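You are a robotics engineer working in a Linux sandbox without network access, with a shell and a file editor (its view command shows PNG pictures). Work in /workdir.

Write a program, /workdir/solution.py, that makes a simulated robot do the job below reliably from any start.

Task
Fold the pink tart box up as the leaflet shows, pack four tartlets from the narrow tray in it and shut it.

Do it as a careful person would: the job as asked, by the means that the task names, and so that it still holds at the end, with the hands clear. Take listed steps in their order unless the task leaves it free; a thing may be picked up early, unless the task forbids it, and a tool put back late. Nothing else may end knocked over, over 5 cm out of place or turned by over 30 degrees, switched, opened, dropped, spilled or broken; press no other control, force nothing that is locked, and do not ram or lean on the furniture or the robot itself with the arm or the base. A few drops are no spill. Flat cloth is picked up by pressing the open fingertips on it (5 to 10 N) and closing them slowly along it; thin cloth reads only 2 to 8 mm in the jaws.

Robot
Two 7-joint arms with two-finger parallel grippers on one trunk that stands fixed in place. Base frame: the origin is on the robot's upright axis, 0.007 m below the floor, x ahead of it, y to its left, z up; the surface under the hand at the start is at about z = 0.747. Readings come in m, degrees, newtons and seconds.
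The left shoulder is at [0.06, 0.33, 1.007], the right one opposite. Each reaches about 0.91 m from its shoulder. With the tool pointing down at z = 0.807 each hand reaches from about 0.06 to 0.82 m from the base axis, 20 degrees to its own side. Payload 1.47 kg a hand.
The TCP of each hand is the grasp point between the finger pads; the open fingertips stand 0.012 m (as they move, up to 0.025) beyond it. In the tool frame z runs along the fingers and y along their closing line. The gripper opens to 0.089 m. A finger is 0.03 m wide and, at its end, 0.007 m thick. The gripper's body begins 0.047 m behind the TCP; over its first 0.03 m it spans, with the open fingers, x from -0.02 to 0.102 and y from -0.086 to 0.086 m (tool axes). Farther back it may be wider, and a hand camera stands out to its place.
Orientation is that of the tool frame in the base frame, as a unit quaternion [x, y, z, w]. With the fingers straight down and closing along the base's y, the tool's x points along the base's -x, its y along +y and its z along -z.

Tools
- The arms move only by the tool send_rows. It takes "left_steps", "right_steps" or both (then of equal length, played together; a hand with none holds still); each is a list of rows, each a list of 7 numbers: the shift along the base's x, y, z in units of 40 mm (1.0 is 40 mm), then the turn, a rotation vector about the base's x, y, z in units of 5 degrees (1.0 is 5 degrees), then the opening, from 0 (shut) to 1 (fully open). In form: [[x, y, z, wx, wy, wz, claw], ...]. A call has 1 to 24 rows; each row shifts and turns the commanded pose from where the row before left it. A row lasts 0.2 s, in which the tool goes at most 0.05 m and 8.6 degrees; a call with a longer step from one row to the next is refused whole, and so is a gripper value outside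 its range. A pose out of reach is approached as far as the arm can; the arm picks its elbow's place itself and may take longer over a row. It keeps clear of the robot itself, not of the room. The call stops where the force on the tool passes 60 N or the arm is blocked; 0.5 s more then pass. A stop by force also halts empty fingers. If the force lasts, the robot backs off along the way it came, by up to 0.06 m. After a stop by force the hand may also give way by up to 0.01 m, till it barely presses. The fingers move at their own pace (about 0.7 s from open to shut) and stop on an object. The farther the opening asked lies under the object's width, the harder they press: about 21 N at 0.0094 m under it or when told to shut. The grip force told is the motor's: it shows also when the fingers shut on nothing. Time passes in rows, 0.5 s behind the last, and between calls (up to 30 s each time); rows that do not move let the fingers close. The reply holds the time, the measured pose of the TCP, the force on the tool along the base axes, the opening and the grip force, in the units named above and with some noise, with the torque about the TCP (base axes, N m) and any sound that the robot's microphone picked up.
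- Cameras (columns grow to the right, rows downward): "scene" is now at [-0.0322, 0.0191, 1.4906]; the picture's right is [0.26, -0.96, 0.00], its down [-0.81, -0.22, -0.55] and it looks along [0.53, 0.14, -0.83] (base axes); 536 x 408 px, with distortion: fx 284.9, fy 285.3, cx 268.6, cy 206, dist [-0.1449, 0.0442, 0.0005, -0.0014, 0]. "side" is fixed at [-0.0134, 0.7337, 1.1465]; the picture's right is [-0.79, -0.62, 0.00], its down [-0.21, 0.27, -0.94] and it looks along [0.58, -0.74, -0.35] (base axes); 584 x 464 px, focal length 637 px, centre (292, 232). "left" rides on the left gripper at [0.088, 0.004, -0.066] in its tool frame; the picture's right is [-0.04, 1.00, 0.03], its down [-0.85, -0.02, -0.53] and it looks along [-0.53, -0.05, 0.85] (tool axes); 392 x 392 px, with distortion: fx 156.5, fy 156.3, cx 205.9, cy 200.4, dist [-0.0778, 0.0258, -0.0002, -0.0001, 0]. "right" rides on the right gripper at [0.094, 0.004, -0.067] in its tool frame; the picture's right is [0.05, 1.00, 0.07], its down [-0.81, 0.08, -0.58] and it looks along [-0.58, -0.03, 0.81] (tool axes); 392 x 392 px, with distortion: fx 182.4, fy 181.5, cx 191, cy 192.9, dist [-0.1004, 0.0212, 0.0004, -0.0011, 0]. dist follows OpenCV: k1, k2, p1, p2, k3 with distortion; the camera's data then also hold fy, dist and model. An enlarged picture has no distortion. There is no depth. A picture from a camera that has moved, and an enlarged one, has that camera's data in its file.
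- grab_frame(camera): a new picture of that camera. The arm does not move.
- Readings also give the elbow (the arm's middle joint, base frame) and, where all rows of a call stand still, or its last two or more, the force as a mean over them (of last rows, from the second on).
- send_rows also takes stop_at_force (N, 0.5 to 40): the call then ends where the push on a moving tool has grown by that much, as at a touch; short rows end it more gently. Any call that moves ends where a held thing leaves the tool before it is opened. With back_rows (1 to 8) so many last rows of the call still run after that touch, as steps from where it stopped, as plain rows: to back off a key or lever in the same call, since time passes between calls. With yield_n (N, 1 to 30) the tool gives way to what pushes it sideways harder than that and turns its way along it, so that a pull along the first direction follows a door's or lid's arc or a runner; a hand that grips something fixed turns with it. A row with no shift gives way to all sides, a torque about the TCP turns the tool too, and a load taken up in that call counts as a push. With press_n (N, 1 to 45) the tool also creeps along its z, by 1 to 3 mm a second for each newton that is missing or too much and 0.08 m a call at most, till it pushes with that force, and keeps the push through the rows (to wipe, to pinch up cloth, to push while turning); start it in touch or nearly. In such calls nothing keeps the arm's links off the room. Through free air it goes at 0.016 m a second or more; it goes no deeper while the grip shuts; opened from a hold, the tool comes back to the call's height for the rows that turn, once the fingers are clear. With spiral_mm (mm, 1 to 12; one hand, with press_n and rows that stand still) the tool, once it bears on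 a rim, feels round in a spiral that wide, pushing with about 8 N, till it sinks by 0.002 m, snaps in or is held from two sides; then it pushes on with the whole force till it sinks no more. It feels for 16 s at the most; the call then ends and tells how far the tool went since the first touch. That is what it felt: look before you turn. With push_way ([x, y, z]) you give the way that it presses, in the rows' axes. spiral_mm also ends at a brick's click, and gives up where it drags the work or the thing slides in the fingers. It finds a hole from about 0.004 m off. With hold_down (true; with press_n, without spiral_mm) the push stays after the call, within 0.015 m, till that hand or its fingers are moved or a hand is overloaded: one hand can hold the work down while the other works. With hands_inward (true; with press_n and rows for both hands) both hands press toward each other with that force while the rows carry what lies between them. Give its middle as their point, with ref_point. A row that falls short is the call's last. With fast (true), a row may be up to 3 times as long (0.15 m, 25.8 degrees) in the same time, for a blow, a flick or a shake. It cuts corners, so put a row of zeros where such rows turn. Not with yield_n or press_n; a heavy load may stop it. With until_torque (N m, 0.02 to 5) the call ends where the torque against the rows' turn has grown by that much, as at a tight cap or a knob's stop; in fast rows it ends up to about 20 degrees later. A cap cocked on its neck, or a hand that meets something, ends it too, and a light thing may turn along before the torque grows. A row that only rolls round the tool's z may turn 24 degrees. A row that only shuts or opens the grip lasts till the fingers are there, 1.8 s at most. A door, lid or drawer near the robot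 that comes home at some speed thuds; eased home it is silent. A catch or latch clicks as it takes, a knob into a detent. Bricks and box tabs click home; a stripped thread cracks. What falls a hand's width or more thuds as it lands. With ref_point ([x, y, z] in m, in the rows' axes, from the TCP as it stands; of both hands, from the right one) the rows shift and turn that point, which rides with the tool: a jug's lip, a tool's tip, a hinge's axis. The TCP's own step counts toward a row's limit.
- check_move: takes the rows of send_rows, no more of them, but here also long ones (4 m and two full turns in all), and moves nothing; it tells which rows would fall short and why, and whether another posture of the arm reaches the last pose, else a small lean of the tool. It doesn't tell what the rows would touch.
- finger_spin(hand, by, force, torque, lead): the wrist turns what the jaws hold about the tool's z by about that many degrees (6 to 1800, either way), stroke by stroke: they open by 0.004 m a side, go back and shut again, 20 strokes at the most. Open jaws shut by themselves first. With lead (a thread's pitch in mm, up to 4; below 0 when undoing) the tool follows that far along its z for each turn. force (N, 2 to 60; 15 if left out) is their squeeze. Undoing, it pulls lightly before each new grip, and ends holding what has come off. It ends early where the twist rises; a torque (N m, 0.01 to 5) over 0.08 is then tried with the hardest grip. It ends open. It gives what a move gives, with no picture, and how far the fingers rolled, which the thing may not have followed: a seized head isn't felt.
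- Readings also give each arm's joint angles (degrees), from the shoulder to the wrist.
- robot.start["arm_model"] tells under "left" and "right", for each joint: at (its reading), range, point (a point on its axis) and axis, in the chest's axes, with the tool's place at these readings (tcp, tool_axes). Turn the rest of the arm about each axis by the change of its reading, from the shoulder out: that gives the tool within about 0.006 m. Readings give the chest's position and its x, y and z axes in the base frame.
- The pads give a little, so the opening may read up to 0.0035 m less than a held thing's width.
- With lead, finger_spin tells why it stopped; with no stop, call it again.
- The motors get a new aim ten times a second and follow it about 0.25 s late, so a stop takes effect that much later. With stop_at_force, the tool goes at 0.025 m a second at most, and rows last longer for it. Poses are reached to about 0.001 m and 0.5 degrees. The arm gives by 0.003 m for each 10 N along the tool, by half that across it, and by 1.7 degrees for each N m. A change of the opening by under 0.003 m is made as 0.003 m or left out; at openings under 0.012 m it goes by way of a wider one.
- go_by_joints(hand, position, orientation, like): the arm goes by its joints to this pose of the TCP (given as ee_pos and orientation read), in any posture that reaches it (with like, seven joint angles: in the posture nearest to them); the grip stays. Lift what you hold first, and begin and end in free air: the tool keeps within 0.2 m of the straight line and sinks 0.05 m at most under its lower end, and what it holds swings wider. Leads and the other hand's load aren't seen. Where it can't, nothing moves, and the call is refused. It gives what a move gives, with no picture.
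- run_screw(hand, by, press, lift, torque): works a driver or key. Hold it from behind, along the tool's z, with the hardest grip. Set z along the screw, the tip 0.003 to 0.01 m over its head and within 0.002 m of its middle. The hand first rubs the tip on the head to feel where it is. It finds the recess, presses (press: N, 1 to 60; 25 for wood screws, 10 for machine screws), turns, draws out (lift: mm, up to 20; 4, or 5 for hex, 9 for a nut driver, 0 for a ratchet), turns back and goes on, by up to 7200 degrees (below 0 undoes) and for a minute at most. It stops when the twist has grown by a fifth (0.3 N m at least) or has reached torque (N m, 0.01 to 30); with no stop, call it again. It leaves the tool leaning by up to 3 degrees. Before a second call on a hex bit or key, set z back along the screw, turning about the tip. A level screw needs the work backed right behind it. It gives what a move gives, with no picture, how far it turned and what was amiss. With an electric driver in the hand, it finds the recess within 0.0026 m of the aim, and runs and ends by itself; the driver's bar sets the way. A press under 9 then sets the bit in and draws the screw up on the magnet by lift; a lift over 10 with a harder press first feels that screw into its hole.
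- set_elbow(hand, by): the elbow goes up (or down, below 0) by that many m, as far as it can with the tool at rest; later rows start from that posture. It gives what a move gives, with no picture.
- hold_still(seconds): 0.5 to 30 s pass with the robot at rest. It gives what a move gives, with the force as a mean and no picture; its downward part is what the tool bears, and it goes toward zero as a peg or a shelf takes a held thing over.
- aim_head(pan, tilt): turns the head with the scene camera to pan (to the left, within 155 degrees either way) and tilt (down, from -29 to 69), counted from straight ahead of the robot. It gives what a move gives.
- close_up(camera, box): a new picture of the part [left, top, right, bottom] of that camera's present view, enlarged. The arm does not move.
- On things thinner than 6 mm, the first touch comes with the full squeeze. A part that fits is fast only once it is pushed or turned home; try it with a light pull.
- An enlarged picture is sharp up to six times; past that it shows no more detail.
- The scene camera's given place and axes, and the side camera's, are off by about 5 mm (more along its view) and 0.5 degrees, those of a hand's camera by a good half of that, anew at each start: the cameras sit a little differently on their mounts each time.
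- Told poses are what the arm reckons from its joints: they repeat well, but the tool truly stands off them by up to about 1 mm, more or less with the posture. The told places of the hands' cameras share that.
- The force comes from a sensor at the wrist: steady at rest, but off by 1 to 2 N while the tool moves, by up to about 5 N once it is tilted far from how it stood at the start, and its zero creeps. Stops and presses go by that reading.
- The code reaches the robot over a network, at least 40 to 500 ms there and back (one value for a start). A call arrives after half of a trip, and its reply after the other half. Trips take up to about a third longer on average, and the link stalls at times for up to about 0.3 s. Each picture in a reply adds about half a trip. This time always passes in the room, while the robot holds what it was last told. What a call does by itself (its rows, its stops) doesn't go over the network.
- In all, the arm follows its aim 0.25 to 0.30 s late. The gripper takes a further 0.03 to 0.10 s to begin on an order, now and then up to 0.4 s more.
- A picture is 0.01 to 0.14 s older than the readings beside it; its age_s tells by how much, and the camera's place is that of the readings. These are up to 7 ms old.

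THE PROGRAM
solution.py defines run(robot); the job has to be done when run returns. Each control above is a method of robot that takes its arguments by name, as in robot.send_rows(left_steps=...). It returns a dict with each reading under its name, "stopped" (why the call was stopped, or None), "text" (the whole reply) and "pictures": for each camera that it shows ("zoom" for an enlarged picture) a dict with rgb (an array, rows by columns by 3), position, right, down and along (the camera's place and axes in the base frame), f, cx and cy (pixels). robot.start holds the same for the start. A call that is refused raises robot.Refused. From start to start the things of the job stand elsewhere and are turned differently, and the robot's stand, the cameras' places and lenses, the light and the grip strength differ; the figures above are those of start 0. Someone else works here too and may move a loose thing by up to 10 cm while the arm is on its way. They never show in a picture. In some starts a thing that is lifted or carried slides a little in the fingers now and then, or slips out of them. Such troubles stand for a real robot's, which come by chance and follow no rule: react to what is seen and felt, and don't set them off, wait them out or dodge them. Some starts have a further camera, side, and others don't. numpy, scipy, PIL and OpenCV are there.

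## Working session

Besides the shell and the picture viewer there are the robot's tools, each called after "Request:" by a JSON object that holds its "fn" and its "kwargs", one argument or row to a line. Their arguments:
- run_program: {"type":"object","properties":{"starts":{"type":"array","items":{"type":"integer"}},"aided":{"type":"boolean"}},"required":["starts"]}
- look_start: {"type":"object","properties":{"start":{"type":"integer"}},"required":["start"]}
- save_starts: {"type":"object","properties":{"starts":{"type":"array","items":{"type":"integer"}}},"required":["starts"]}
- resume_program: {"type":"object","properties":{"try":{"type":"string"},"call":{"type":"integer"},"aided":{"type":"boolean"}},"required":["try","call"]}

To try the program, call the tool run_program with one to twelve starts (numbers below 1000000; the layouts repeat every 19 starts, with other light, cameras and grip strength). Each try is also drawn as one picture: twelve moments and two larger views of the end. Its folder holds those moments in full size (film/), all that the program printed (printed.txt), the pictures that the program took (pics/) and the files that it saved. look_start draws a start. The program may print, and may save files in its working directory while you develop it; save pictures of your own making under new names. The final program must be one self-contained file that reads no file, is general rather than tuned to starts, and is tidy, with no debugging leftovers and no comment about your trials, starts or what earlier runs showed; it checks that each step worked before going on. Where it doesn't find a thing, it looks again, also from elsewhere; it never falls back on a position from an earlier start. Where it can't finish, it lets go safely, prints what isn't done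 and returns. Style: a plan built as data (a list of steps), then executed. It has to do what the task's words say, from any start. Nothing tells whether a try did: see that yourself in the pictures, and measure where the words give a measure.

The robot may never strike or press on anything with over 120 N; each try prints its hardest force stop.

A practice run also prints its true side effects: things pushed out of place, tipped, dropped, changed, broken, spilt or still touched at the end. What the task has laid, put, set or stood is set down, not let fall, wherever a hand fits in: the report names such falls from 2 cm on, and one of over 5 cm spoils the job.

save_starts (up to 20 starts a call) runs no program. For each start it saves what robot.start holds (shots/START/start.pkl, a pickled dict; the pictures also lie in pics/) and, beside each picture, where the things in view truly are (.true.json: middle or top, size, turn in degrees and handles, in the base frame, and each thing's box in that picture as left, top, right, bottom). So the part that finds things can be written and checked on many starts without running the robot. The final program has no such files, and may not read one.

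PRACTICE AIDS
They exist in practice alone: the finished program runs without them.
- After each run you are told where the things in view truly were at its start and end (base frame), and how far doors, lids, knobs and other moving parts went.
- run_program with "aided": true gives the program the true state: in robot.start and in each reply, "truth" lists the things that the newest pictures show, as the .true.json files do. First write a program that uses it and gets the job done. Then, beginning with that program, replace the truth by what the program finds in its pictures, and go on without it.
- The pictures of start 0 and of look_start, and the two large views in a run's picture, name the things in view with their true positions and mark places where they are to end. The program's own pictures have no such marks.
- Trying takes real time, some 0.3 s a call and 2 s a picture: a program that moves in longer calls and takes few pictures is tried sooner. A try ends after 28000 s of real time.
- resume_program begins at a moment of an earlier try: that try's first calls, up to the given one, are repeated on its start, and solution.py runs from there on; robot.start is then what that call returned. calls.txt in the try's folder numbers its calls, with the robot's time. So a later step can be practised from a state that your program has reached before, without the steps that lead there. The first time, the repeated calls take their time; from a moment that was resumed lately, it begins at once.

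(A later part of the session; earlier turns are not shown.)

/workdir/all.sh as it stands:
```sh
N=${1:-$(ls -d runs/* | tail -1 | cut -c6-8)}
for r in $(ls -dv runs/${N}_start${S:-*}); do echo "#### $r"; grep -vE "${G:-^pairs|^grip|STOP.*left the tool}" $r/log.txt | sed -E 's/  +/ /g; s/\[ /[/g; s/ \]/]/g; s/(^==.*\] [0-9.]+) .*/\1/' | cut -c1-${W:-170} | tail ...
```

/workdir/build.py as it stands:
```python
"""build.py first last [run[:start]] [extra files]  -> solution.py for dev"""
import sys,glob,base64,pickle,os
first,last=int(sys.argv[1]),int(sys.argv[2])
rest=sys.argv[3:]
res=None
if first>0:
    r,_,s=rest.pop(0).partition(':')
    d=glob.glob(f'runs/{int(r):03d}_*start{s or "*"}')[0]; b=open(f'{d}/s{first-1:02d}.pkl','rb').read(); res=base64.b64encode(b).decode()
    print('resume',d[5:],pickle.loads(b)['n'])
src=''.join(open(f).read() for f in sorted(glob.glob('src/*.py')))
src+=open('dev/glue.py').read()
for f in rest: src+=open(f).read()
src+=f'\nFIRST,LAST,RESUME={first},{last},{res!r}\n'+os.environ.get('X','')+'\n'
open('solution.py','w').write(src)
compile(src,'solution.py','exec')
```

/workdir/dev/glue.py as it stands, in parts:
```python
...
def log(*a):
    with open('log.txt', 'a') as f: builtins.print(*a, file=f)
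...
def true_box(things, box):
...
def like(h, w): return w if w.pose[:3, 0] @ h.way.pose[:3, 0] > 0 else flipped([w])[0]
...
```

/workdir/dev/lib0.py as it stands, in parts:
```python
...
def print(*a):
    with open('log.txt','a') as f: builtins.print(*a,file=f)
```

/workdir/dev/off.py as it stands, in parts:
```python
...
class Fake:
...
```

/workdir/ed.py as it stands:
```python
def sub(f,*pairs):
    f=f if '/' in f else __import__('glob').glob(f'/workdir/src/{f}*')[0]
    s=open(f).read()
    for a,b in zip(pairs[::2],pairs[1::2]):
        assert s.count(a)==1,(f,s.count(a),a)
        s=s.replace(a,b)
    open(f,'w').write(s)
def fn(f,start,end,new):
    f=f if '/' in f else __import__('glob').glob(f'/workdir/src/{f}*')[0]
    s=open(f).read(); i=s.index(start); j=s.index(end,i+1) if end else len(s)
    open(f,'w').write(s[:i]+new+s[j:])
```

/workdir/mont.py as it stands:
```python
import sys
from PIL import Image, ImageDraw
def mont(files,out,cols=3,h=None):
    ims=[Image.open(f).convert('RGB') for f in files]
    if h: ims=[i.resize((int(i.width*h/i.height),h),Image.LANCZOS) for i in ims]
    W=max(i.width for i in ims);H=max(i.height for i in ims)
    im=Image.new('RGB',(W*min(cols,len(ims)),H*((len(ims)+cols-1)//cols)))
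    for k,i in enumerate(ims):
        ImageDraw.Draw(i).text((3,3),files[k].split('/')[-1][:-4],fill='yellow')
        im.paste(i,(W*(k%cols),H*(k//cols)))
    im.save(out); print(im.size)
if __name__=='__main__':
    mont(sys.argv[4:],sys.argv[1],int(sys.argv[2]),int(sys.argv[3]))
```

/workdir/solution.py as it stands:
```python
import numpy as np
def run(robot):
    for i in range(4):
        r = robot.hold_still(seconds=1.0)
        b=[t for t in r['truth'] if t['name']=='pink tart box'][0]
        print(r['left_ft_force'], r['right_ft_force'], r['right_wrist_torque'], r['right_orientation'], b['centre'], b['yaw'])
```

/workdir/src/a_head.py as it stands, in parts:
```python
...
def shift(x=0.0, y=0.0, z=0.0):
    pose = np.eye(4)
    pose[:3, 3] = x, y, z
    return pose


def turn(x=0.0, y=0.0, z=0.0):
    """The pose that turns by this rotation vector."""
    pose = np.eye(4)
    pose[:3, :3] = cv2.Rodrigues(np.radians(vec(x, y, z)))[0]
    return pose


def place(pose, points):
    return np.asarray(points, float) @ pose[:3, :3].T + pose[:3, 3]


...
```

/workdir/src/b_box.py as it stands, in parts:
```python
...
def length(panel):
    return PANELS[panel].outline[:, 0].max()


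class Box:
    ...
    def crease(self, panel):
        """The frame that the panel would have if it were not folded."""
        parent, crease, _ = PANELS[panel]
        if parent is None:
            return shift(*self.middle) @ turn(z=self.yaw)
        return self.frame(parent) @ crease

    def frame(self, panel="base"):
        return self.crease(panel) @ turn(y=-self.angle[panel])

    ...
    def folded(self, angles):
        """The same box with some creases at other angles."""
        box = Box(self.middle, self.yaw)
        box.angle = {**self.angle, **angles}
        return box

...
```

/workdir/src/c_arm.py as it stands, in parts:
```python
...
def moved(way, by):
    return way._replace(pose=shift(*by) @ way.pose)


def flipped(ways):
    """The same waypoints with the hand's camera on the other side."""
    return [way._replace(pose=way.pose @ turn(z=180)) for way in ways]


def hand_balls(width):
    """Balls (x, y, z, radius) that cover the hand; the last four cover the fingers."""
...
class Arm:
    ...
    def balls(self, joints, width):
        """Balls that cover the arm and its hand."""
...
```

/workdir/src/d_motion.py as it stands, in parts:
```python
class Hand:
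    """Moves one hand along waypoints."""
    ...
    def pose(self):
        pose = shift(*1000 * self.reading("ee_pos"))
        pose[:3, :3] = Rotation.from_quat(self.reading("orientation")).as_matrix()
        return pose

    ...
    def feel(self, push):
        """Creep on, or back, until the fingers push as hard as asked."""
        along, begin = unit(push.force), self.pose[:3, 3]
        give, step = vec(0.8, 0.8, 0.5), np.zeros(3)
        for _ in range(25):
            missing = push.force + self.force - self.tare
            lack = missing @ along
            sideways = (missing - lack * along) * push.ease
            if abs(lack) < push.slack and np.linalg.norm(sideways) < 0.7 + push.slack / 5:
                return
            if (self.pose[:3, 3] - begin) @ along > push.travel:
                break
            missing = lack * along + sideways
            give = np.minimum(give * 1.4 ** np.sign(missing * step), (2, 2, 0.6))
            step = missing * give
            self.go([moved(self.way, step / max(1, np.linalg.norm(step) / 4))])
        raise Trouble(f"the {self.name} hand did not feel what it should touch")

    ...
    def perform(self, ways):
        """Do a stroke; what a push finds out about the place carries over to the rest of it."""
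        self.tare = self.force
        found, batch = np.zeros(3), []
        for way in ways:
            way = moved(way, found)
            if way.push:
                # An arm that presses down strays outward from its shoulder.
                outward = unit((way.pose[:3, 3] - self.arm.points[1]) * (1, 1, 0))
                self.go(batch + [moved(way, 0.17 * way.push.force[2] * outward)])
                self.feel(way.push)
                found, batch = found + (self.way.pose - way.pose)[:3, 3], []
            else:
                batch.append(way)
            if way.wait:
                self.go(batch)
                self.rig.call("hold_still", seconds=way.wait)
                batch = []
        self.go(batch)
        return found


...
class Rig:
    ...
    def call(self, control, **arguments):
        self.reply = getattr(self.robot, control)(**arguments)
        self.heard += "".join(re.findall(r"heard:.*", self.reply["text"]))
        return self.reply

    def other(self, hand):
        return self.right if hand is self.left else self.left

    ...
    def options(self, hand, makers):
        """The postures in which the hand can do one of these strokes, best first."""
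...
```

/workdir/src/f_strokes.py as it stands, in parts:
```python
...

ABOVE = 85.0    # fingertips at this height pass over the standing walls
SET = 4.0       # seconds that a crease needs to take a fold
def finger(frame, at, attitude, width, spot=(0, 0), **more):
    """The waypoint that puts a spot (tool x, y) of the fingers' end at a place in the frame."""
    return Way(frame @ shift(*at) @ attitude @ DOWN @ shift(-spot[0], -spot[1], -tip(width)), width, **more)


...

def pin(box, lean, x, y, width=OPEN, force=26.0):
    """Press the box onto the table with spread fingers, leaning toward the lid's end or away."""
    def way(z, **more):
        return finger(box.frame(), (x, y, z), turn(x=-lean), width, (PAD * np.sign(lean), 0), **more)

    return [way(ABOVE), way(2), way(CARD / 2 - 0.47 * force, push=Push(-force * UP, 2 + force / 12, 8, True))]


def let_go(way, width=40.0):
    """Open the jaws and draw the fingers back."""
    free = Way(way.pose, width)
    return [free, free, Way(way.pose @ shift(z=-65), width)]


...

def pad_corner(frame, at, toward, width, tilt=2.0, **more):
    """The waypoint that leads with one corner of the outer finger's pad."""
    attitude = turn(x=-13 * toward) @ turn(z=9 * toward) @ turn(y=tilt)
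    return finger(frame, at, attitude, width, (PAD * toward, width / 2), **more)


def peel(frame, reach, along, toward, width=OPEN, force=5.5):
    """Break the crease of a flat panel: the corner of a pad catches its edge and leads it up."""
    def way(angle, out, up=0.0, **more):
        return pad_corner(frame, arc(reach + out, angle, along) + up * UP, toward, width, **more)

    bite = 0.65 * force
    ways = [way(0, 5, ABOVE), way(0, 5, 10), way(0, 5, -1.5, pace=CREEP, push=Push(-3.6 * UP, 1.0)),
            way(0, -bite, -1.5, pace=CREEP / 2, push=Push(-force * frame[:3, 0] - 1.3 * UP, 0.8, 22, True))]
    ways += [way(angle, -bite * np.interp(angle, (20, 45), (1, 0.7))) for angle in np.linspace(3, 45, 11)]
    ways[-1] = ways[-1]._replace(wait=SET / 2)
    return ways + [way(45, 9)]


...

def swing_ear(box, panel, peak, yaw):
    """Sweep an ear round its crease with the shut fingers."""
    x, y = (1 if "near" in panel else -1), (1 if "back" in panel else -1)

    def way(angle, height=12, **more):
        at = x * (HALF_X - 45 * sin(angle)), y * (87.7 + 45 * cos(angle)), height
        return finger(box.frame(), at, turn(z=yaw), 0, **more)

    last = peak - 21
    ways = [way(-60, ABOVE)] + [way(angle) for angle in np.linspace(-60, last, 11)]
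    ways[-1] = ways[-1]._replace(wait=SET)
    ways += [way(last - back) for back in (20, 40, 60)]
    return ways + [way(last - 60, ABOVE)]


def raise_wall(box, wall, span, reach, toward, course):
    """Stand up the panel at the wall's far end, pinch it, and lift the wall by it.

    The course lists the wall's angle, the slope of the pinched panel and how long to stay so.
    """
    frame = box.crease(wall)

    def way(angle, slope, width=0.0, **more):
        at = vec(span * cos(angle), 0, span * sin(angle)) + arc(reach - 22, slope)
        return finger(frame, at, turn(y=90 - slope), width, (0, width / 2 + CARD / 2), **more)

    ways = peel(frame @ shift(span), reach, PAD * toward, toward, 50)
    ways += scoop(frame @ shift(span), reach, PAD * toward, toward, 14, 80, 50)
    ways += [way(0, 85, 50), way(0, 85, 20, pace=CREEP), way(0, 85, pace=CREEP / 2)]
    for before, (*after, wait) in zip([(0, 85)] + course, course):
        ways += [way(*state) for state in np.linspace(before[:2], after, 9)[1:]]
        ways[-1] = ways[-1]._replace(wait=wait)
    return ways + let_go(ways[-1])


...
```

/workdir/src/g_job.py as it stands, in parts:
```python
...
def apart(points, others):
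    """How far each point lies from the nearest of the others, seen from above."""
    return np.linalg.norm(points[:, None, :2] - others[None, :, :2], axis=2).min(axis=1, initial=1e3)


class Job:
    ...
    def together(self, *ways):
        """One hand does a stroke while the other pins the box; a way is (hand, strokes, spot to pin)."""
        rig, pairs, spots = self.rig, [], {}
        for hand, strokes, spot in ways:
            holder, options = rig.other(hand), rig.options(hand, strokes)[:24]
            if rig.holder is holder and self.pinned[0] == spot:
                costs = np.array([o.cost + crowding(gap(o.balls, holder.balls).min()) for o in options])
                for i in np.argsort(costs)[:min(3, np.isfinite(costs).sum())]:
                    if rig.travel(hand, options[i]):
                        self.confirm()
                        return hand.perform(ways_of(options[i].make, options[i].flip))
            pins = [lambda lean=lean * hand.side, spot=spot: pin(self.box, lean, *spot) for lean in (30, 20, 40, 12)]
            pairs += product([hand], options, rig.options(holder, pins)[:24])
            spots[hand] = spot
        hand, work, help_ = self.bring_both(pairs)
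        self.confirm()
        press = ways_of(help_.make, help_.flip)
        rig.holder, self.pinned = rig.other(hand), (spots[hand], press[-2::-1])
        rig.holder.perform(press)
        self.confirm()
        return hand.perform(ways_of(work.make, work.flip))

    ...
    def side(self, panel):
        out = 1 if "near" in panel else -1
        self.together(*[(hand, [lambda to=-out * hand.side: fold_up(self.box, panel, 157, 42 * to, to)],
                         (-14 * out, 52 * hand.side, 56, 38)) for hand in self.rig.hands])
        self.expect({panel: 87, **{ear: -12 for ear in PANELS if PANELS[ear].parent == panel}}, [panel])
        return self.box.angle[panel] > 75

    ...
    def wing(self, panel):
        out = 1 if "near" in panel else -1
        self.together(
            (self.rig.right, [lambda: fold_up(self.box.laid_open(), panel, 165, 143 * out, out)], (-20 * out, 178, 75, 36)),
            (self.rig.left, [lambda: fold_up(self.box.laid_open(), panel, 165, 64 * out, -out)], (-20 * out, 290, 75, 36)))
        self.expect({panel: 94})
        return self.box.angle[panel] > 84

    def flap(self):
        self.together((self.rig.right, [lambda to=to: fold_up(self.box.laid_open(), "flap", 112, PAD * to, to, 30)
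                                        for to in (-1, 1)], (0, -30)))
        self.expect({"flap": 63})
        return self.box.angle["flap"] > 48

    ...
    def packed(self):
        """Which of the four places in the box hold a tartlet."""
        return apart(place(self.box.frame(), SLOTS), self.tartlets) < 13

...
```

```bash
cd /workdir && bash all.sh; python3 mont.py v/m.png 3 330 runs/052*/b?.png
```

```text
#### runs/052_start12
[[-0.15, -0.99, -0.03, 97.59], [-0.96, 0.14, 0.23, -25.87], [-0.22, 0.06, -0.97, 17.41], [0.0, 0.0, 0.0, 1.0]]
(15, 44.3) [51.2 -31.5 5.2]
(-15, 44.3) [55.7 -2.5 11.8]
(15, -44.3) [138.8 -43.7 -0.3]
(-15, -44.3) [143.3 -14.8 6.3]
 60 [97.2 -23.1 5.7] w88.8 g1 [4.9 0.5 0.6] [531.1 -195.5 740.] 184.6 
 61 [96.9 -23.3 5.8] w88.8 g1 [4.5 0.4 0.7] [531.3 -195.6 740.] 184.5 
 62 [97.1 -23.4 7.] w88.8 g1 [3.6 0.5 0.4] [531.4 -195.6 740.1] 184.4 ns=1
 63 [97. -23.4 7.] w88.8 g1 [3.6 0.6 0.4] [531.5 -195.6 740.1] 184.5 ns=1
 64 [96.8 -23.5 8.2] w88.8 g1 [3.6 0.4 0.3] [531.5 -195.6 740.] 184.5 ns=2
 67 [96.7 -23.5 8.2] w88.8 g0 [3.4 0.3 0.5] [531.5 -195.6 740.] 184.5 ns=2
 68 [96.6 -23.6 9.2] w88.8 g1 [3.6 0.6 0.2] [531.6 -195.6 740.1] 184.5 ns=3
 69 [96.6 -23.7 9.3] w88.8 g0 [3.5 0.4 0.1] [531.7 -195.6 740.1] 184.5 ns=3
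 70 [92.8 -23.2 10.4] w88.8 g0 [-0.1 -0.1 0.5] [531.7 -195.6 740.2] 184.5 ns=1
 71 [92.9 -22.8 11.4] w88.8 g0 [-0.2 0. 0.8] [531.6 -195.6 740.2] 184.5 ns=1
 72 [92.4 -22.8 12.8] w88.8 g0 [-0. -0.1 0.7] [531.6 -195.7 740.2] 184.5 ns=1
 73 [93. -22.1 12.2] w88.8 g0 [-0.2 0.5 0.6] [531.6 -195.7 740.2] 184.5 ns=1
 74 [93.5 -22.3 13.9] w88.8 g0 [0. 0. 0.3] [531.5 -195.7 740.2] 184.5 ns=1
(990, 330)
```

View /workdir/v/m.png

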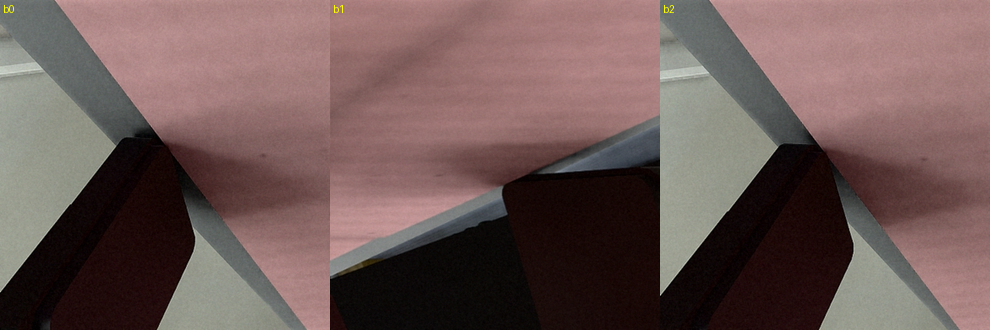

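```bash
cd /workdir && cat > dev/x.py <<'EOF'
def extra(job):
    rig=job.rig; h=rig.left
    for g in rig.hands: g.way=Way(g.pose,g.width)
    h.way=h.way._replace(width=OPEN)
    def F(): return (job.box.frame()[:3,:3].T@(h.force-h.tare)).round(1)
    for force,tilt,down in ((5.5,2,2),(8,2,2),(11,2,2),(5.5,-1,2),(8,-1,2)):
        job.box=true_box(rig.reply['truth'],job.box); fr=job.box.crease('near side')
        def way(angle,out,up=0.,**m): return like(h,pad_corner(fr,arc(54+out,angle,-42)+up*UP,-1,OPEN,tilt,**m))
        h.go([way(0,5,10)]); rig.call('hold_still',seconds=.5)
        bite=.65*force
        try: f=h.perform([way(0,5,-1.5,pace=CREEP,push=Push(-3.6*UP,1.)),way(0,-bite,-1.5,pace=CREEP/2,push=Push(-force*fr[:3,0]-down*UP,.8,22,True))])
        except Trouble as e: log(e); continue
        z0=h.pose[2,3]; out=[]
        for a in (0,1.5,3,4.5,6,7.5,9,10.5,12,13.5):
            h.go([moved(way(a,-bite,-1.5),f)]); b=true_box(rig.reply['truth'],job.box.folded({})); ff=F()
            out.append(f"{h.pose[2,3]-z0:.1f}:{54*sin(b.angle['near side']):.1f}({ff[0]},{ff[2]})")
            if ff[0]<1: break
        log(force,tilt,' '.join(out))
        h.go([moved(way(a,8),f)])
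    # pad friction
    def way(x,z,**m): return like(h,pad_corner(job.box.frame(),vec(x,-42,z),-1,OPEN,2,**m))
    h.go([way(125,12)]); rig.call('hold_still',seconds=.5)
    f=h.perform([way(125,-1,pace=CREEP,push=Push(-5*UP,1.))]); out=[]
    for i in range(1,7): h.go([moved(way(125-2*i,-1),f)]); out.append(F())
    log(*out)
EOF
python3 - <<'EOF'
from ed import *
sub('d_','give = np.minimum(give * 1.4 ** np.sign(missing * step), (2, 2, 0.6))','give *= np.where(missing * step < 0, 0.5, 1)','vec(0.8, 0.8, 0.5)','vec(0.65, 0.65, 0.4)')
EOF
python3 build.py 1 0 48:12 dev/x.py
```

```text
resume 048_start12 55
```

Request:
{"fn": "resume_program", "kwargs": {
  "try": "051_start12",
  "call": 66,
  "aided": true
}}

```text
start 12: the program ran to its end; ended at 194 s after 111 calls; force stops 0; side effects: party box is still touched; party box right side is still touched; picture: runs/053_start12/film.png
truly, at the start (base frame, m): pink tart box middle [0.527, -0.195, 0.74], turned -175.0 degrees; tartlet middle [0.478, 0.125, 0.755], turned -68.0 degrees; pink tart box inside top [0.527, -0.197, 0.741], turned -175.0 degrees; tartlet middle [0.616, 0.15, 0.755], turned 0.0 degrees; tartlet middle [0.533, 0.156, 0.755], turned -179.0 degrees; tartlet middle [0.711, 0.155, 0.755], turned -173.0 degrees; pink tart box front wall middle [0.517, -0.079, 0.74], turned to -0.0 degrees (shut 90.0, open 0.0); pink tart box right front ear middle [0.405, -0.089, 0.74], turned to -0.0 degrees (shut 90.0, open 0.0); pink tart box wall top middle [0.514, -0.05, 0.74], turned to -0.0 degrees (shut 90.0, open 0.0); pink tart box right side middle [0.414, -0.205, 0.74], turned to -0.0 degrees (shut 90.0, open 0.0); pink tart box inner wall middle [0.512, -0.021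, 0.74], turned to -0.0 degrees (shut 90.0, open 0.0); pump barrel middle [0.498, 0.242, 0.765], turned -75.0 degrees; pink tart box left front ear middle [0.629, -0.07, 0.74], turned to -0.0 degrees (shut 90.0, open 0.0); pink tart box left side middle [0.64, -0.186, 0.74], turned to -0.0 degrees (shut 90.0, open 0.0); pink tart box back wall middle [0.537, -0.312, 0.74], turned to -0.0 degrees (shut 90.0, open 0.0); pink tart box right back ear middle [0.424, -0.321, 0.74], turned to 0.0 degrees (shut 90.0, open 0.0)
truly, at the end (base frame, m): pink tart box middle [0.539, -0.196, 0.74], turned 180.0 degrees; tartlet middle [0.478, 0.125, 0.755], turned -68.0 degrees; pink tart box inside top [0.539, -0.197, 0.741], turned 180.0 degrees; tartlet middle [0.616, 0.15, 0.755], turned 0.0 degrees; tartlet middle [0.533, 0.156, 0.755], turned -179.0 degrees; tartlet middle [0.711, 0.155, 0.755], turned -173.0 degrees; pink tart box right side middle [0.426, -0.196, 0.74], turned to -0.0 degrees (shut 90.0, open 0.0); pink tart box back wall middle [0.539, -0.313, 0.74], turned to 0.1 degrees (shut 90.0, open 0.0); pink tart box right front ear middle [0.427, -0.079, 0.74], turned to 0.1 degrees (shut 90.0, open 0.0); pink tart box left side middle [0.653, -0.196, 0.74], turned to 0.0 degrees (shut 90.0, open 0.0); pink tart box front wall middle [0.54, -0.079, 0.74], turned to 0.1 degrees (shut 90.0, open 0.0); pink tart box left back ear middle [0.652, -0.312, 0.74], turned to 0.0 degrees (shut 90.0, open 0.0); pink tart box right back ear middle [0.426, -0.312, 0.74], turned to 0.2 degrees (shut 90.0, open 0.0); pink tart box wall top middle [0.54, -0.05, 0.74], turned to -0.0 degrees (shut 90.0, open 0.0); pink tart box inner wall middle [0.54, -0.021, 0.74], turned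 to -0.0 degrees (shut 90.0, open 0.0); pink tart box lid middle [0.539, -0.426, 0.74], turned to -0.1 degrees (shut 90.0, open 0.0)
truly, parts that move: pink tart box front wall turns from 90 (shut) to 0 (open) degrees: -0 at the start, -0 to 0.1 on the way, 0.1 at the end; pink tart box right front ear turns from 90 (shut) to 0 (open) degrees: -0 at the start, -0 to 0.1 on the way, 0.1 at the end; pink tart box wall top turns from 90 (shut) to 0 (open) degrees: -0 at the start, -0 to -0 on the way, -0 at the end; pink tart box right side turns from 90 (shut) to 0 (open) degrees: -0 at the start, -0 to 9.4 on the way, -0 at the end; pink tart box inner wall turns from 90 (shut) to 0 (open) degrees: -0 at the start, -0 to -0 on the way, -0 at the end; pink tart box left front ear turns from 90 (shut) to 0 (open) degrees: -0 at the start, -0 to -0 on the way, 0 at the end; pink tart box left side turns from 90 (shut) to 0 (open) degrees: -0 at the start, -0 to -0 on the way, 0 at the end; pink tart box back wall turns from 90 (shut) to 0 (open) degrees: -0 at the start, -0 to 0.1 on the way, 0.1 at the end
```

```bash
cd /workdir && W=260 bash all.sh
```

```text
#### runs/053_start12
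5.5 2 0.0:0.1(5.5,2.8) 0.1:0.1(5.3,1.6) 0.2:0.1(3.9,0.1) 2.2:2.2(3.6,-0.3) 3.2:2.9(3.5,-0.5) 4.6:4.3(3.6,-0.4) 5.4:5.2(3.8,-0.4) 7.2:7.1(3.5,-0.9) 10.2:0.0(0.1,-0.2)
8 2 0.0:-0.0(7.1,2.0) 0.1:0.0(6.5,0.3) 0.6:0.5(6.0,-0.5) 2.2:1.9(6.0,-0.4) 3.7:3.3(5.8,-0.1) 4.7:4.5(5.9,-0.7) 5.5:5.3(5.7,-0.7) 6.1:6.1(5.9,-1.0) 8.1:8.0(5.8,-0.8) 9.0:8.6(6.4,-0.7)
the left hand did not feel what it should touch
5.5 -1 0.0:0.1(5.6,2.6) 0.3:0.3(4.0,1.1) 0.6:0.8(3.4,-0.4) 1.7:1.8(3.4,-0.4) 2.6:2.8(3.7,-0.5) 3.7:3.8(3.5,-0.6) 5.3:5.3(4.5,-0.7) 5.7:5.7(4.6,-0.7) 7.0:7.2(4.8,-0.7) 8.7:8.8(4.7,-1.1)
the left hand did not feel what it should touch
[1.5 -0.2 4.1] [1.6 -0.5 4.9] [1.6 -0.1 3.7] [1.7 0.2 4.3] [1.6 0.4 3.4] [1.9 0.2 4.5]
```

```bash
cd /workdir
cat > /tmp/e.py <<'EOF'
from ed import *
sub('d_','''            if abs(lack) < push.slack and np.linalg.norm(sideways) < 0.7 + push.slack / 5:
                return
''','''            missing = lack * along * (abs(lack) > push.slack) + sideways * (np.linalg.norm(sideways) > 1.5)
            if not missing.any():
                return
''','''            missing = lack * along + sideways
''','','''                # An arm that presses down strays outward from its shoulder.
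''','''                # An arm that presses down strays outward; one that pushes outward sinks.
''','''                self.go(batch + [moved(way, 0.17 * way.push.force[2] * outward)])
''','''                force = way.push.force
                self.go(batch + [moved(way, 0.2 * force[2] * outward + 0.12 * (force @ outward) * UP)])
''')
fn('f_','def peel(','def swing_ear','''def peel(frame, reach, along, toward):
    """Break the crease of a flat panel: the corner of a pad catches its edge and leads it up."""
    def way(angle, out, up=0.0, **more):
        return pad_corner(frame, arc(reach + out, angle, along) + up * UP, toward, **more)

    return [way(0, 5, ABOVE), way(0, 5, 10), way(0, 5, -1.5, pace=CREEP, push=Push(-3.6 * UP, 1.0)),
            way(0, 0, -1.5, pace=CREEP / 2),
            way(0, -8, -1.5, pace=CREEP / 2, push=Push(-10 * frame[:3, 0] - 2.8 * UP, 1.0, 25, True)),
            way(5, -8), way(10, -8), way(15, -8), way(20, -8, wait=SET / 4),
            way(25, -8), way(30, -7.5), way(35, -7), way(40, -6.5), way(45, -6, wait=SET / 2), way(45, 12)]


def scoop(frame, reach, along, toward, begin, until):
    """Get a pad under the edge of a panel that stands a little off the table, and raise it."""
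    def way(angle, out, up=0.0):
        at = arc(reach, angle, along) + vec(out, 0, up - np.interp(angle, (35, 75), (9, 17)))
        return pad_corner(frame, at, toward, tilt=7)

    return [way(begin, 14, 30), way(begin, 13)] + [
        way(angle, np.interp(angle, (40, 70), (-3, 0))) for angle in np.linspace(begin, until, 9)]


def fold_up(box, panel, peak, along, toward, aside=40.0):
    """Take a panel off the table and bend it past upright, so that it springs back to there.

    It is peeled in line with the pinning hand, and bent over a little aside from it.
    """
    frame, reach, now = box.crease(panel), length(panel), box.angle[panel]

    def way(at):
        return pad_corner(frame, at + (0, along + aside * toward, 0), toward, tilt=7)

    ways = scoop(frame, reach, along + aside * toward, toward, np.clip(now - 20, 14, 60), 85)
    ways = (peel(frame, reach, along, toward) if now < 18 else [moved(ways[0], 50 * UP)]) + ways
    ways += [way(arc(reach - 15, angle)) for angle in np.linspace(95, peak, 6)]
    ways[-1] = ways[-1]._replace(wait=SET)
    ways += [way(arc(reach - 13, angle)) for angle in np.linspace(peak, 80, 4)[1:]]
    return ways + [way(vec(10, 0, ABOVE))]


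''')
sub('f_','def pad_corner(frame, at, toward, width, tilt=2.0, **more):','def pad_corner(frame, at, toward, tilt=1.0, width=44.0, **more):',
'peel(frame @ shift(span), reach, PAD * toward, toward, 50)','peel(frame @ shift(span), reach, 0, toward)','toward, 14, 80, 50)','toward, 14, 80)','way(0, 85, 50), way(0, 85, 20','way(0, 85, 44), way(0, 85, 20')
sub('g_','(-14 * out, 52 * hand.side, 56, 38))','(-14 * out, 18 * hand.side, 56, 38))','157, 42 * to, to)','157, -18 * to, to)',
'165, 143 * out, out)], (-20 * out, 178, 75, 36)','165, 72 * out, out)], (-20 * out, 216, 75, 38)',
'165, 64 * out, -out)], (-20 * out, 290, 75, 36)','165, 108 * out, -out)], (-20 * out, 252, 75, 38)',
'112, PAD * to, to, 30)','112, 0, to, PAD)')
EOF
PYTHONPATH=. python3 /tmp/e.py; X="CHEAT=True;TRACE=[1]" python3 build.py 1 19 48:12
```

```text
resume 048_start12 55
```

Request:
{"fn": "resume_program", "kwargs": {
  "try": "048_start12",
  "call": 55,
  "aided": true
}}

```text
start 12: the program ran to its end; ended at 60 s after 2 calls; force stops 0; side effects: none; picture: runs/054_start12/film.png
truly, at the start (base frame, m): pink tart box middle [0.527, -0.195, 0.74], turned -175.0 degrees; tartlet middle [0.478, 0.125, 0.755], turned -68.0 degrees; pink tart box inside top [0.527, -0.197, 0.741], turned -175.0 degrees; tartlet middle [0.616, 0.15, 0.755], turned 0.0 degrees; tartlet middle [0.533, 0.156, 0.755], turned -179.0 degrees; tartlet middle [0.711, 0.155, 0.755], turned -173.0 degrees; pink tart box front wall middle [0.517, -0.079, 0.74], turned to -0.0 degrees (shut 90.0, open 0.0); pink tart box right front ear middle [0.405, -0.089, 0.74], turned to -0.0 degrees (shut 90.0, open 0.0); pink tart box wall top middle [0.514, -0.05, 0.74], turned to -0.0 degrees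 (shut 90.0, open 0.0); pink tart box right side middle [0.414, -0.205, 0.74], turned to -0.0 degrees (shut 90.0, open 0.0); pink tart box inner wall middle [0.512, -0.021, 0.74], turned to -0.0 degrees (shut 90.0, open 0.0); pump barrel middle [0.498, 0.242, 0.765], turned -75.0 degrees; pink tart box left front ear middle [0.629, -0.07, 0.74], turned to -0.0 degrees (shut 90.0, open 0.0); pink tart box left side middle [0.64, -0.186, 0.74], turned to -0.0 degrees (shut 90.0, open 0.0); pink tart box back wall middle [0.537, -0.312, 0.74], turned to -0.0 degrees (shut 90.0, open 0.0); pink tart box right back ear middle [0.424, -0.321, 0.74], turned to 0.0 degrees (shut 90.0, open 0.0)
truly, at the end (base frame, m): pink tart box middle [0.527, -0.195, 0.74], turned -175.0 degrees; tartlet middle [0.478, 0.125, 0.755], turned -68.0 degrees; pink tart box inside top [0.527, -0.197, 0.741], turned -175.0 degrees; tartlet middle [0.616, 0.15, 0.755], turned 0.0 degrees; tartlet middle [0.533, 0.156, 0.755], turned -179.0 degrees; tartlet middle [0.711, 0.155, 0.755], turned -173.0 degrees; pink tart box front wall middle [0.517, -0.079, 0.74], turned to 0.0 degrees (shut 90.0, open 0.0); pink tart box right side middle [0.415, -0.205, 0.74], turned to 0.0 degrees (shut 90.0, open 0.0); pink tart box left side middle [0.64, -0.186, 0.74], turned to 0.0 degrees (shut 90.0, open 0.0); pink tart box back wall middle [0.537, -0.312, 0.74], turned to -0.0 degrees (shut 90.0, open 0.0); pink tart box wall top middle [0.515, -0.05, 0.74], turned to -0.0 degrees (shut 90.0, open 0.0); pink tart box right front ear middle [0.405, -0.089, 0.74], turned to 0.0 degrees (shut 90.0, open 0.0); pink tart box left front ear middle [0.63, -0.07, 0.74], turned to 0.0 degrees (shut 90.0,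 open 0.0); pink tart box inner wall middle [0.512, -0.021, 0.74], turned to -0.0 degrees (shut 90.0, open 0.0); pink tart box right back ear middle [0.425, -0.321, 0.74], turned to 0.0 degrees (shut 90.0, open 0.0); pink tart box left back ear middle [0.65, -0.301, 0.74], turned to 0.0 degrees (shut 90.0, open 0.0)
truly, parts that move: pink tart box front wall turns from 90 (shut) to 0 (open) degrees: -0 at the start, -0 to -0 on the way, 0 at the end; pink tart box right front ear turns from 90 (shut) to 0 (open) degrees: -0 at the start, -0 to -0 on the way, 0 at the end; pink tart box wall top turns from 90 (shut) to 0 (open) degrees: -0 at the start, -0 to -0 on the way, -0 at the end; pink tart box right side turns from 90 (shut) to 0 (open) degrees: -0 at the start, -0 to -0 on the way, 0 at the end; pink tart box inner wall turns from 90 (shut) to 0 (open) degrees: -0 at the start, -0 to -0 on the way, -0 at the end; pink tart box left front ear turns from 90 (shut) to 0 (open) degrees: -0 at the start, -0 to -0 on the way, 0 at the end; pink tart box left side turns from 90 (shut) to 0 (open) degrees: -0 at the start, -0 to -0 on the way, 0 at the end; pink tart box back wall turns from 90 (shut) to 0 (open) degrees: -0 at the start, -0 to -0 on the way, -0 at the end
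```

```bash
cd /workdir && G='^grip' bash all.sh
```

```text
#### runs/054_start12
TROUBLE the hands do not both fit at the box
TEP[0] = i; ok = do_step(job, name, act, args); TRACING.clear()
 ~~~~~~~^^^^^^^^^^^^^^^^^^^^^^
 File "solution.py", line 1468, in do_step
 r = act(job, *args)
 File "solution.py", line 1258, in side
 self.together(*[(hand, [lambda to=-out * hand.side: fold_up(self.box, panel, 157, -18 * to, to)],
 ~~~~~~~~~~~~~^^^^^^^^^^^^^^^^^^^^^^^^^^^^^^^^^^^^^^^^^^^^^^^^^^^^^^^^^^^^^^^^^^^^^^^^^^^^^^^^^^^^
 (-14 * out, 18 * hand.side, 56, 38)) for hand in self.rig.hands])
 ^^^^^^^^^^^^^^^^^^^^^^^^^^^^^^^^^^^^^^^^^^^^^^^^^^^^^^^^^^^^^^^^^
 File "solution.py", line 1191, in together
 hand, work, help_ = self.bring_both(pairs)
 ~~~~~~~~~~~~~~~^^^^^^^
 File "solution.py", line 1175, in bring_both
 raise NoWay("the hands do not both fit at the box")
<run_path>.NoWay: the hands do not both fit at the box
```

```bash
cd /workdir && python3 - <<'EOF'
from ed import *
fn('/workdir/dev/off.py','class Still:',None,'''class Still:
    def __init__(s, rig): s.rig = rig
    def follow(s, box, unsure=(), learn=False): return box
    def tartlets(s, hand=None): return s.job.tartlets
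def load(run, step, start=0):
    global Eyes
    st = pickle.load(open(f'/workdir/runs/{run:03d}_start{start}/s{step:02d}.pkl', 'rb')); f = Fake(start % 19); keep, Eyes = Eyes, Still
    job = Job(f); Eyes = keep; rig = job.rig; f.r.update(st.get('reply', {})); rig.reply = f.r; job.eyes.job = job
    job.box = Box(*st['box'][:2]); job.box.angle = st['box'][2]; job.__dict__.update(st['job']); rig.__dict__.update(st['rig'])
    rig.left.way, rig.right.way = [Way(*w) for w in st['ways']]
    if st['held']: rig.holder, job.pinned = getattr(rig, st['held'][0]), (st['held'][1], [Way(*w) for w in st['held'][2]])
    return job, rig, f
def worst(a, b):
    d = np.linalg.norm(a[..., :, None, :3] - b[..., None, :, :3], axis=-1) - a[..., :, None, 3] - b[..., None, :, 3]
    return round(float(d.min())), [int(i) for i in np.unravel_index(d.argmin(), d.shape)]
''')
EOF
cat > /tmp/t.py <<'EOF'
exec(open('/workdir/dev/off.py').read())
job,rig,f=load(48,0,12)
print([tuple(b) for b in hand_balls(50).round().astype(int).tolist()])
for hand in rig.hands:
    to=-hand.side
    W=rig.options(hand,[lambda: fold_up(job.box,'near side',157,-18*to,to)])
    P=rig.options(rig.other(hand),[lambda lean=l*hand.side: pin(job.box,lean,-14,18*hand.side,56,38) for l in (30,20,40)])
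    print(hand.name,len(W),len(P))
    best={}
    for w in W:
        for p in P:
            k=(w.flip,p.flip,p.make.__defaults__); g=(worst(w.balls,p.balls[-1]),worst(w.balls[[0,-1],None],p.balls))
            if k not in best or min(g)>min(best[k]): best[k]=g
    for k in best: print(k,best[k])
EOF
python3 /tmp/t.py
```

```text
[(0, 0, -262, 47), (0, 0, -225, 47), (0, 0, -185, 47), (0, 0, -148, 47), (89, 0, -80, 27), (55, 0, -100, 20), (-38, 0, -99, 26), (0, 0, -68, 24), (0, 20, -105, 37), (0, -20, -105, 37), (0, 30, -68, 24), (0, -30, -68, 24), (0, 58, -42, 19), (0, -58, -42, 19), (0, 35, -19, 16), (0, -35, -19, 16), (0, 29, 9, 14), (0, -29, 9, 14)]
left 5 28
(True, False, (20,)) ((-20, [32, 22, 16]), (-12, [0, 0, 22, 22]))
(True, True, (30,)) ((-28, [32, 22, 14]), (-11, [0, 0, 22, 23]))
(True, True, (20,)) ((-23, [32, 22, 15]), (-18, [0, 2, 12, 6]))
(True, True, (40,)) ((-19, [32, 22, 14]), (-5, [0, 0, 22, 23]))
(True, False, (30,)) ((-13, [4, 22, 22]), (-11, [0, 0, 22, 22]))
(False, False, (20,)) ((-20, [32, 23, 16]), (-12, [0, 0, 23, 22]))
(False, True, (30,)) ((-28, [32, 23, 14]), (-11, [0, 0, 23, 23]))
(False, True, (20,)) ((-23, [32, 23, 15]), (-13, [1, 2, 14, 5]))
(False, True, (40,)) ((-19, [32, 23, 14]), (-5, [0, 0, 23, 23]))
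(False, False, (30,)) ((-13, [4, 23, 22]), (-11, [0, 0, 23, 22]))
right 12 23
(False, True, (-20,)) ((-20, [32, 23, 16]), (-12, [0, 0, 23, 23]))
(False, False, (-30,)) ((-28, [32, 23, 14]), (-11, [0, 0, 23, 22]))
(False, False, (-20,)) ((-23, [32, 23, 15]), (-12, [0, 0, 23, 22]))
(False, False, (-40,)) ((-19, [32, 23, 14]), (-5, [0, 0, 23, 22]))
(False, True, (-30,)) ((-13, [4, 23, 23]), (-11, [0, 0, 23, 23]))
(True, True, (-20,)) ((-20, [32, 22, 16]), (-12, [0, 0, 22, 23]))
(True, False, (-30,)) ((-28, [32, 22, 14]), (-11, [0, 0, 22, 22]))
(True, False, (-20,)) ((-23, [32, 22, 15]), (-12, [0, 0, 22, 22]))
(True, False, (-40,)) ((-19, [32, 22, 14]), (-5, [0, 0, 22, 22]))
(True, True, (-30,)) ((-13, [4, 22, 23]), (-11, [0, 0, 22, 23]))
```

```bash
cd /workdir && cat > /tmp/e.py <<'EOF'
from ed import *
sub('f_','tilt=1.0, width=44.0, **more):','tilt=1.0, width=22.0, **more):','return pad_corner(frame, at, toward, tilt=7)','return pad_corner(frame, at, toward, 7, np.interp(angle, (30, 70), (46, 22)))','way(0, 85, 44), way(0, 85, 20, pace=CREEP), ','way(0, 85, 22), ',
'turn(x=-13 * toward)','turn(x=-LEAN * toward)','ABOVE = 85.0','LEAN = 13\nABOVE = 85.0')
EOF
PYTHONPATH=. python3 /tmp/e.py; cat > /tmp/t.py <<'EOF'
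exec(open('/workdir/dev/off.py').read())
box=Box((0,0,0),0)
def B(ways): return np.array([np.column_stack([place(w.pose,hand_balls(w.width)[:,:3]),hand_balls(w.width)[:,3]]) for w in ways])
for LEAN,al,aside,px in product((13,18),(0,12),(40,55),(-14,-22)):
    W=fold_up(box,'near side',157,-al,-1,aside-al); out=[]
    for lean in (20,30,40):
        P=pin(box,lean,px,0,56,38)
        out.append([int(min(gap(B(w),B(p)[-1]+(0,0,17,0)).min(),gap(B(w)[[0,-1],None],B(p)).min())) for w in (W,flipped(W)) for p in (P,flipped(P))])
    print(LEAN,al,aside,px,out)
EOF
python3 /tmp/t.py
```

```text
13 0 40 -14 [[-3, -8, -3, -8], [-2, -9, -2, -9], [2, 1, 2, 1]]
13 0 40 -22 [[0, 0, 0, 0], [4, -1, 4, -1], [6, 6, 6, 6]]
13 0 55 -14 [[-3, -9, -3, -9], [-2, -3, -2, -3], [2, 2, 2, 2]]
13 0 55 -22 [[4, -2, 4, -2], [5, 3, 5, 3], [9, 9, 9, 9]]
13 12 40 -14 [[-2, -8, -2, -8], [0, -9, 0, -9], [2, 1, 2, 1]]
13 12 40 -22 [[0, 0, 0, 0], [4, -1, 4, -1], [6, 6, 6, 6]]
13 12 55 -14 [[-1, -9, -1, -9], [3, -3, 3, -3], [10, 10, 10, 10]]
13 12 55 -22 [[5, -2, 5, -2], [9, 3, 9, 3], [16, 16, 16, 16]]
18 0 40 -14 [[-3, -9, -3, -9], [0, -5, 0, -5], [4, 4, 4, 4]]
18 0 40 -22 [[1, -1, 1, -1], [6, 1, 6, 1], [8, 8, 8, 8]]
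18 0 55 -14 [[-3, -9, -3, -9], [0, 0, 0, 0], [6, 6, 6, 6]]
18 0 55 -22 [[4, -2, 4, -2], [7, 7, 7, 7], [12, 12, 12, 12]]
18 12 40 -14 [[0, -9, 0, -9], [2, -5, 2, -5], [4, 4, 4, 4]]
18 12 40 -22 [[1, -1, 1, -1], [6, 1, 6, 1], [8, 8, 8, 8]]
18 12 55 -14 [[0, -9, 0, -9], [6, 2, 6, 2], [14, 14, 14, 14]]
18 12 55 -22 [[7, -2, 7, -2], [12, 7, 12, 7], [19, 19, 19, 19]]
```

```bash
cd /workdir && cat > /tmp/e.py <<'EOF'
from ed import *
sub('f_','turn(x=-LEAN * toward)','turn(x=-13 * toward)','LEAN = 13\n','')
fn('f_','def pin(','def let_go','''def pin(box, lean, x, y, width=OPEN, yaw=0.0, force=36.0):
    """Press the box onto the table with spread fingers, leaning across their closing line."""
    def way(z, **more):
        return finger(box.frame(), (x, y, z), turn(z=yaw) @ turn(x=-lean), width, (PAD * np.sign(lean), 0), **more)

    return [way(ABOVE), way(2), way(CARD / 2 - 0.47 * force, push=Push(-force * UP, 2 + force / 12, 8, True))]


''')
sub('g_','(-14 * out, 18 * hand.side, 56, 38))','(-56 * out, 0, OPEN, 90 * out * hand.side))','157, -18 * to, to)','157, 0, to)',
'(-20 * out, 216, 75, 38)','(-30 * out, 216, 70)','(-20 * out, 252, 75, 38)','(-30 * out, 252, 70)',
'for lean in (30, 20, 40, 12)]','for lean in (20, 30, 10, 0, 40)]')
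EOF
PYTHONPATH=. python3 /tmp/e.py; cat > dev/p1.py <<'EOF'
"""offline planner test: p1.py run start [first step]"""
import sys
exec(open('/workdir/dev/off.py').read())
def chain(job,rig,f,first,verbose=True):
    global log
    out=[]; log=(lambda *a: print('   ',*a)) if verbose else (lambda *a: None)
    Hand.grip_gently=lambda s: 48.
    for i,(name,act,args) in list(enumerate(PLAN))[first:]:
        t=time.time()
        try:
            if act is Job.pack:
                k=np.argmin(job.packed()); act(job,*args); S=place(job.box.frame(),SLOTS)
                job.tartlets[np.argmax(np.where(apart(job.tartlets,S)>13,job.tartlets[:,0],0))]=S[k]+22*UP
            else: act(job,*args)
            if verbose: print(i,name,f'{time.time()-t:.1f}s',job.box.middle.round(),round(job.box.yaw))
        except Trouble as e:
            out.append(f'{i}:{e}'); 
            if verbose: print(i,name,'TROUBLE',e)
    return out
if __name__=='__main__':
    first=int(sys.argv[3]) if len(sys.argv)>3 else 1
    for s in sys.argv[2].split(','):
        job,rig,f=load(int(sys.argv[1]),first-1,int(s)); b=job.box
        print(s,chain(job,rig,f,first,',' not in sys.argv[2]),b.middle.round(),round(b.yaw),'->',job.box.middle.round(),round(job.box.yaw),flush=True)
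EOF
python3 dev/p1.py 48 12
```

```text
    pairs 4.0 left (20, (-56, 0, 88.7, 90)) [-16.  42.  40.  86. -21.  81.  23.] [ 55.  31.   3.  97.   5.  39. 139.] gap 18.0
1 raise the near side 1.4s [ 527. -194.  740.] 185
2 make room round the blank 0.8s [ 527. -194.  740.] 185
    pairs 4.0 right (-40, (56, 0, 88.7, 90)) [ 75.  40. -18.  93. -41.  40.  97.] [11. 36. -1. 87. 16. 58. 96.] gap 16.0
3 raise the far side 1.6s [ 527. -194.  740.] 185
    pairs 4.3 right (-10, (0, -60)) [ 35.  41.  11.  84.  -1.  49. 139.] [  4. -11.  -1. 150.  -0.  41.  88.] gap 26.0
4 turn in the near back ear 1.1s [ 527. -194.  740.] 185
5 turn in the far back ear 0.7s [ 527. -194.  740.] 185
    pairs 2.3 left (20, (0, 35)) [ -0.  13.   7. 125.  27.  45.  72.] [ 64.  21. -13. 110.   6.  49. 143.] gap 22.0
6 turn in the near front ear 1.0s [ 527. -194.  740.] 185
7 turn in the far front ear 0.9s [ 527. -194.  740.] 185
8 raise the front wall 1.2s [ 527. -194.  740.] 185
9 lock the inner wall over the ears 0.4s [ 527. -194.  740.] 185
10 fold the back wall TROUBLE the hands do not both fit at the box
11 fold the near wing TROUBLE the hands do not both fit at the box
12 fold the far wing TROUBLE the hands do not both fit at the box
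13 fold the flap TROUBLE the hands do not both fit at the box
14 stand the lid up TROUBLE the hands do not both fit at the box
    tartlet [708.9 155.1 761.6] [[477.8 125.5 761.6]
 [532.3 155.9 761.6]
 [615.1 150.4 761.6]
 [708.9 155.1 761.6]]
    held 48.0 22.5
15 pack tartlet 1 0.6s [ 527. -194.  740.] 185
    tartlet [615.1 150.4 761.6] [[ 477.8  125.5  761.6]
 [ 532.3  155.9  761.6]
 [ 615.1  150.4  761.6]
 [ 565.  -225.8  762.4]]
    held 48.0 22.5
16 pack tartlet 2 0.5s [ 527. -194.  740.] 185
17 pack tartlet 3 TROUBLE the left hand finds no free way
18 pack tartlet 4 TROUBLE the left hand finds no free way
19 shut the lid TROUBLE the hands do not both fit at the box
12 ['10:the hands do not both fit at the box', '11:the hands do not both fit at the box', '12:the hands do not both fit at the box', '13:the hands do not both fit at the box', '14:the hands do not both fit at the box', '17:the left hand finds no free way', '18:the left hand finds no free way', '19:the hands do not both fit at the box'] [ 527. -194.  740.] 185 -> [ 527. -194.  740.] 185
```

```bash
cd /workdir && X="CHEAT=True;TRACE=[1]" python3 build.py 1 9 48:12
```

```text
resume 048_start12 55
```

Request:
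{"fn": "resume_program", "kwargs": {
  "try": "048_start12",
  "call": 55,
  "aided": true
}}

```text
start 12: the program ran to its end; ended at 148 s after 77 calls; force stops 0; side effects: party box is still touched; party box right side is still touched; picture: runs/055_start12/film.png
truly, at the start (base frame, m): pink tart box middle [0.527, -0.195, 0.74], turned -175.0 degrees; tartlet middle [0.478, 0.125, 0.755], turned -68.0 degrees; pink tart box inside top [0.527, -0.197, 0.741], turned -175.0 degrees; tartlet middle [0.616, 0.15, 0.755], turned 0.0 degrees; tartlet middle [0.533, 0.156, 0.755], turned -179.0 degrees; tartlet middle [0.711, 0.155, 0.755], turned -173.0 degrees; pink tart box front wall middle [0.517, -0.079, 0.74], turned to -0.0 degrees (shut 90.0, open 0.0); pink tart box right front ear middle [0.405, -0.089, 0.74], turned to -0.0 degrees (shut 90.0, open 0.0); pink tart box wall top middle [0.514, -0.05, 0.74], turned to -0.0 degrees (shut 90.0, open 0.0); pink tart box right side middle [0.414, -0.205, 0.74], turned to -0.0 degrees (shut 90.0, open 0.0); pink tart box inner wall middle [0.512, -0.021, 0.74], turned to -0.0 degrees (shut 90.0, open 0.0); pump barrel middle [0.498, 0.242, 0.765], turned -75.0 degrees; pink tart box left front ear middle [0.629, -0.07, 0.74], turned to -0.0 degrees (shut 90.0, open 0.0); pink tart box left side middle [0.64, -0.186, 0.74], turned to -0.0 degrees (shut 90.0, open 0.0); pink tart box back wall middle [0.537, -0.312, 0.74], turned to -0.0 degrees (shut 90.0, open 0.0); pink tart box right back ear middle [0.424, -0.321, 0.74], turned to 0.0 degrees (shut 90.0, open 0.0)
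truly, at the end (base frame, m): pink tart box middle [0.563, -0.195, 0.74], turned -177.0 degrees; tartlet middle [0.478, 0.125, 0.755], turned -68.0 degrees; pink tart box inside top [0.563, -0.197, 0.741], turned -177.0 degrees; tartlet middle [0.616, 0.15, 0.755], turned 0.0 degrees; tartlet middle [0.533, 0.156, 0.755], turned -179.0 degrees; tartlet middle [0.711, 0.155, 0.755], turned -173.0 degrees; pink tart box right side middle [0.45, -0.201, 0.74], turned to -0.0 degrees (shut 90.0, open 0.0); pink tart box left side middle [0.676, -0.19, 0.74], turned to 0.0 degrees (shut 90.0, open 0.0); pink tart box right back ear middle [0.455, -0.316, 0.74], turned to 0.0 degrees (shut 90.0, open 0.0); pink tart box front wall middle [0.557, -0.079, 0.74], turned to 0.0 degrees (shut 90.0, open 0.0); pink tart box back wall middle [0.568, -0.312, 0.74], turned to 0.0 degrees (shut 90.0, open 0.0); pink tart box right front ear middle [0.445, -0.084, 0.74], turned to 0.0 degrees (shut 90.0, open 0.0); pink tart box wall top middle [0.556, -0.049, 0.74], turned to -0.0 degrees (shut 90.0, open 0.0); pink tart box left front ear middle [0.67, -0.074, 0.74], turned to 0.0 degrees (shut 90.0, open 0.0); pink tart box left back ear middle [0.681, -0.306, 0.74], turned to 0.0 degrees (shut 90.0, open 0.0); pink tart box inner wall middle [0.555, -0.02, 0.74], turned to -0.0 degrees (shut 90.0, open 0.0)
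truly, parts that move: pink tart box front wall turns from 90 (shut) to 0 (open) degrees: -0 at the start, -0 to -0 on the way, 0 at the end; pink tart box right front ear turns from 90 (shut) to 0 (open) degrees: -0 at the start, -0 to -0 on the way, 0 at the end; pink tart box wall top turns from 90 (shut) to 0 (open) degrees: -0 at the start, -0 to -0 on the way, -0 at the end; pink tart box right side turns from 90 (shut) to 0 (open) degrees: -0 at the start, -0 to -0 on the way, -0 at the end; pink tart box inner wall turns from 90 (shut) to 0 (open) degrees: -0 at the start, -0 to -0 on the way, -0 at the end; pink tart box left front ear turns from 90 (shut) to 0 (open) degrees: -0 at the start, -0 to -0 on the way, 0 at the end; pink tart box left side turns from 90 (shut) to 0 (open) degrees: -0 at the start, -0 to -0 on the way, 0 at the end; pink tart box back wall turns from 90 (shut) to 0 (open) degrees: -0 at the start, -0 to -0 on the way, 0 at the end
```

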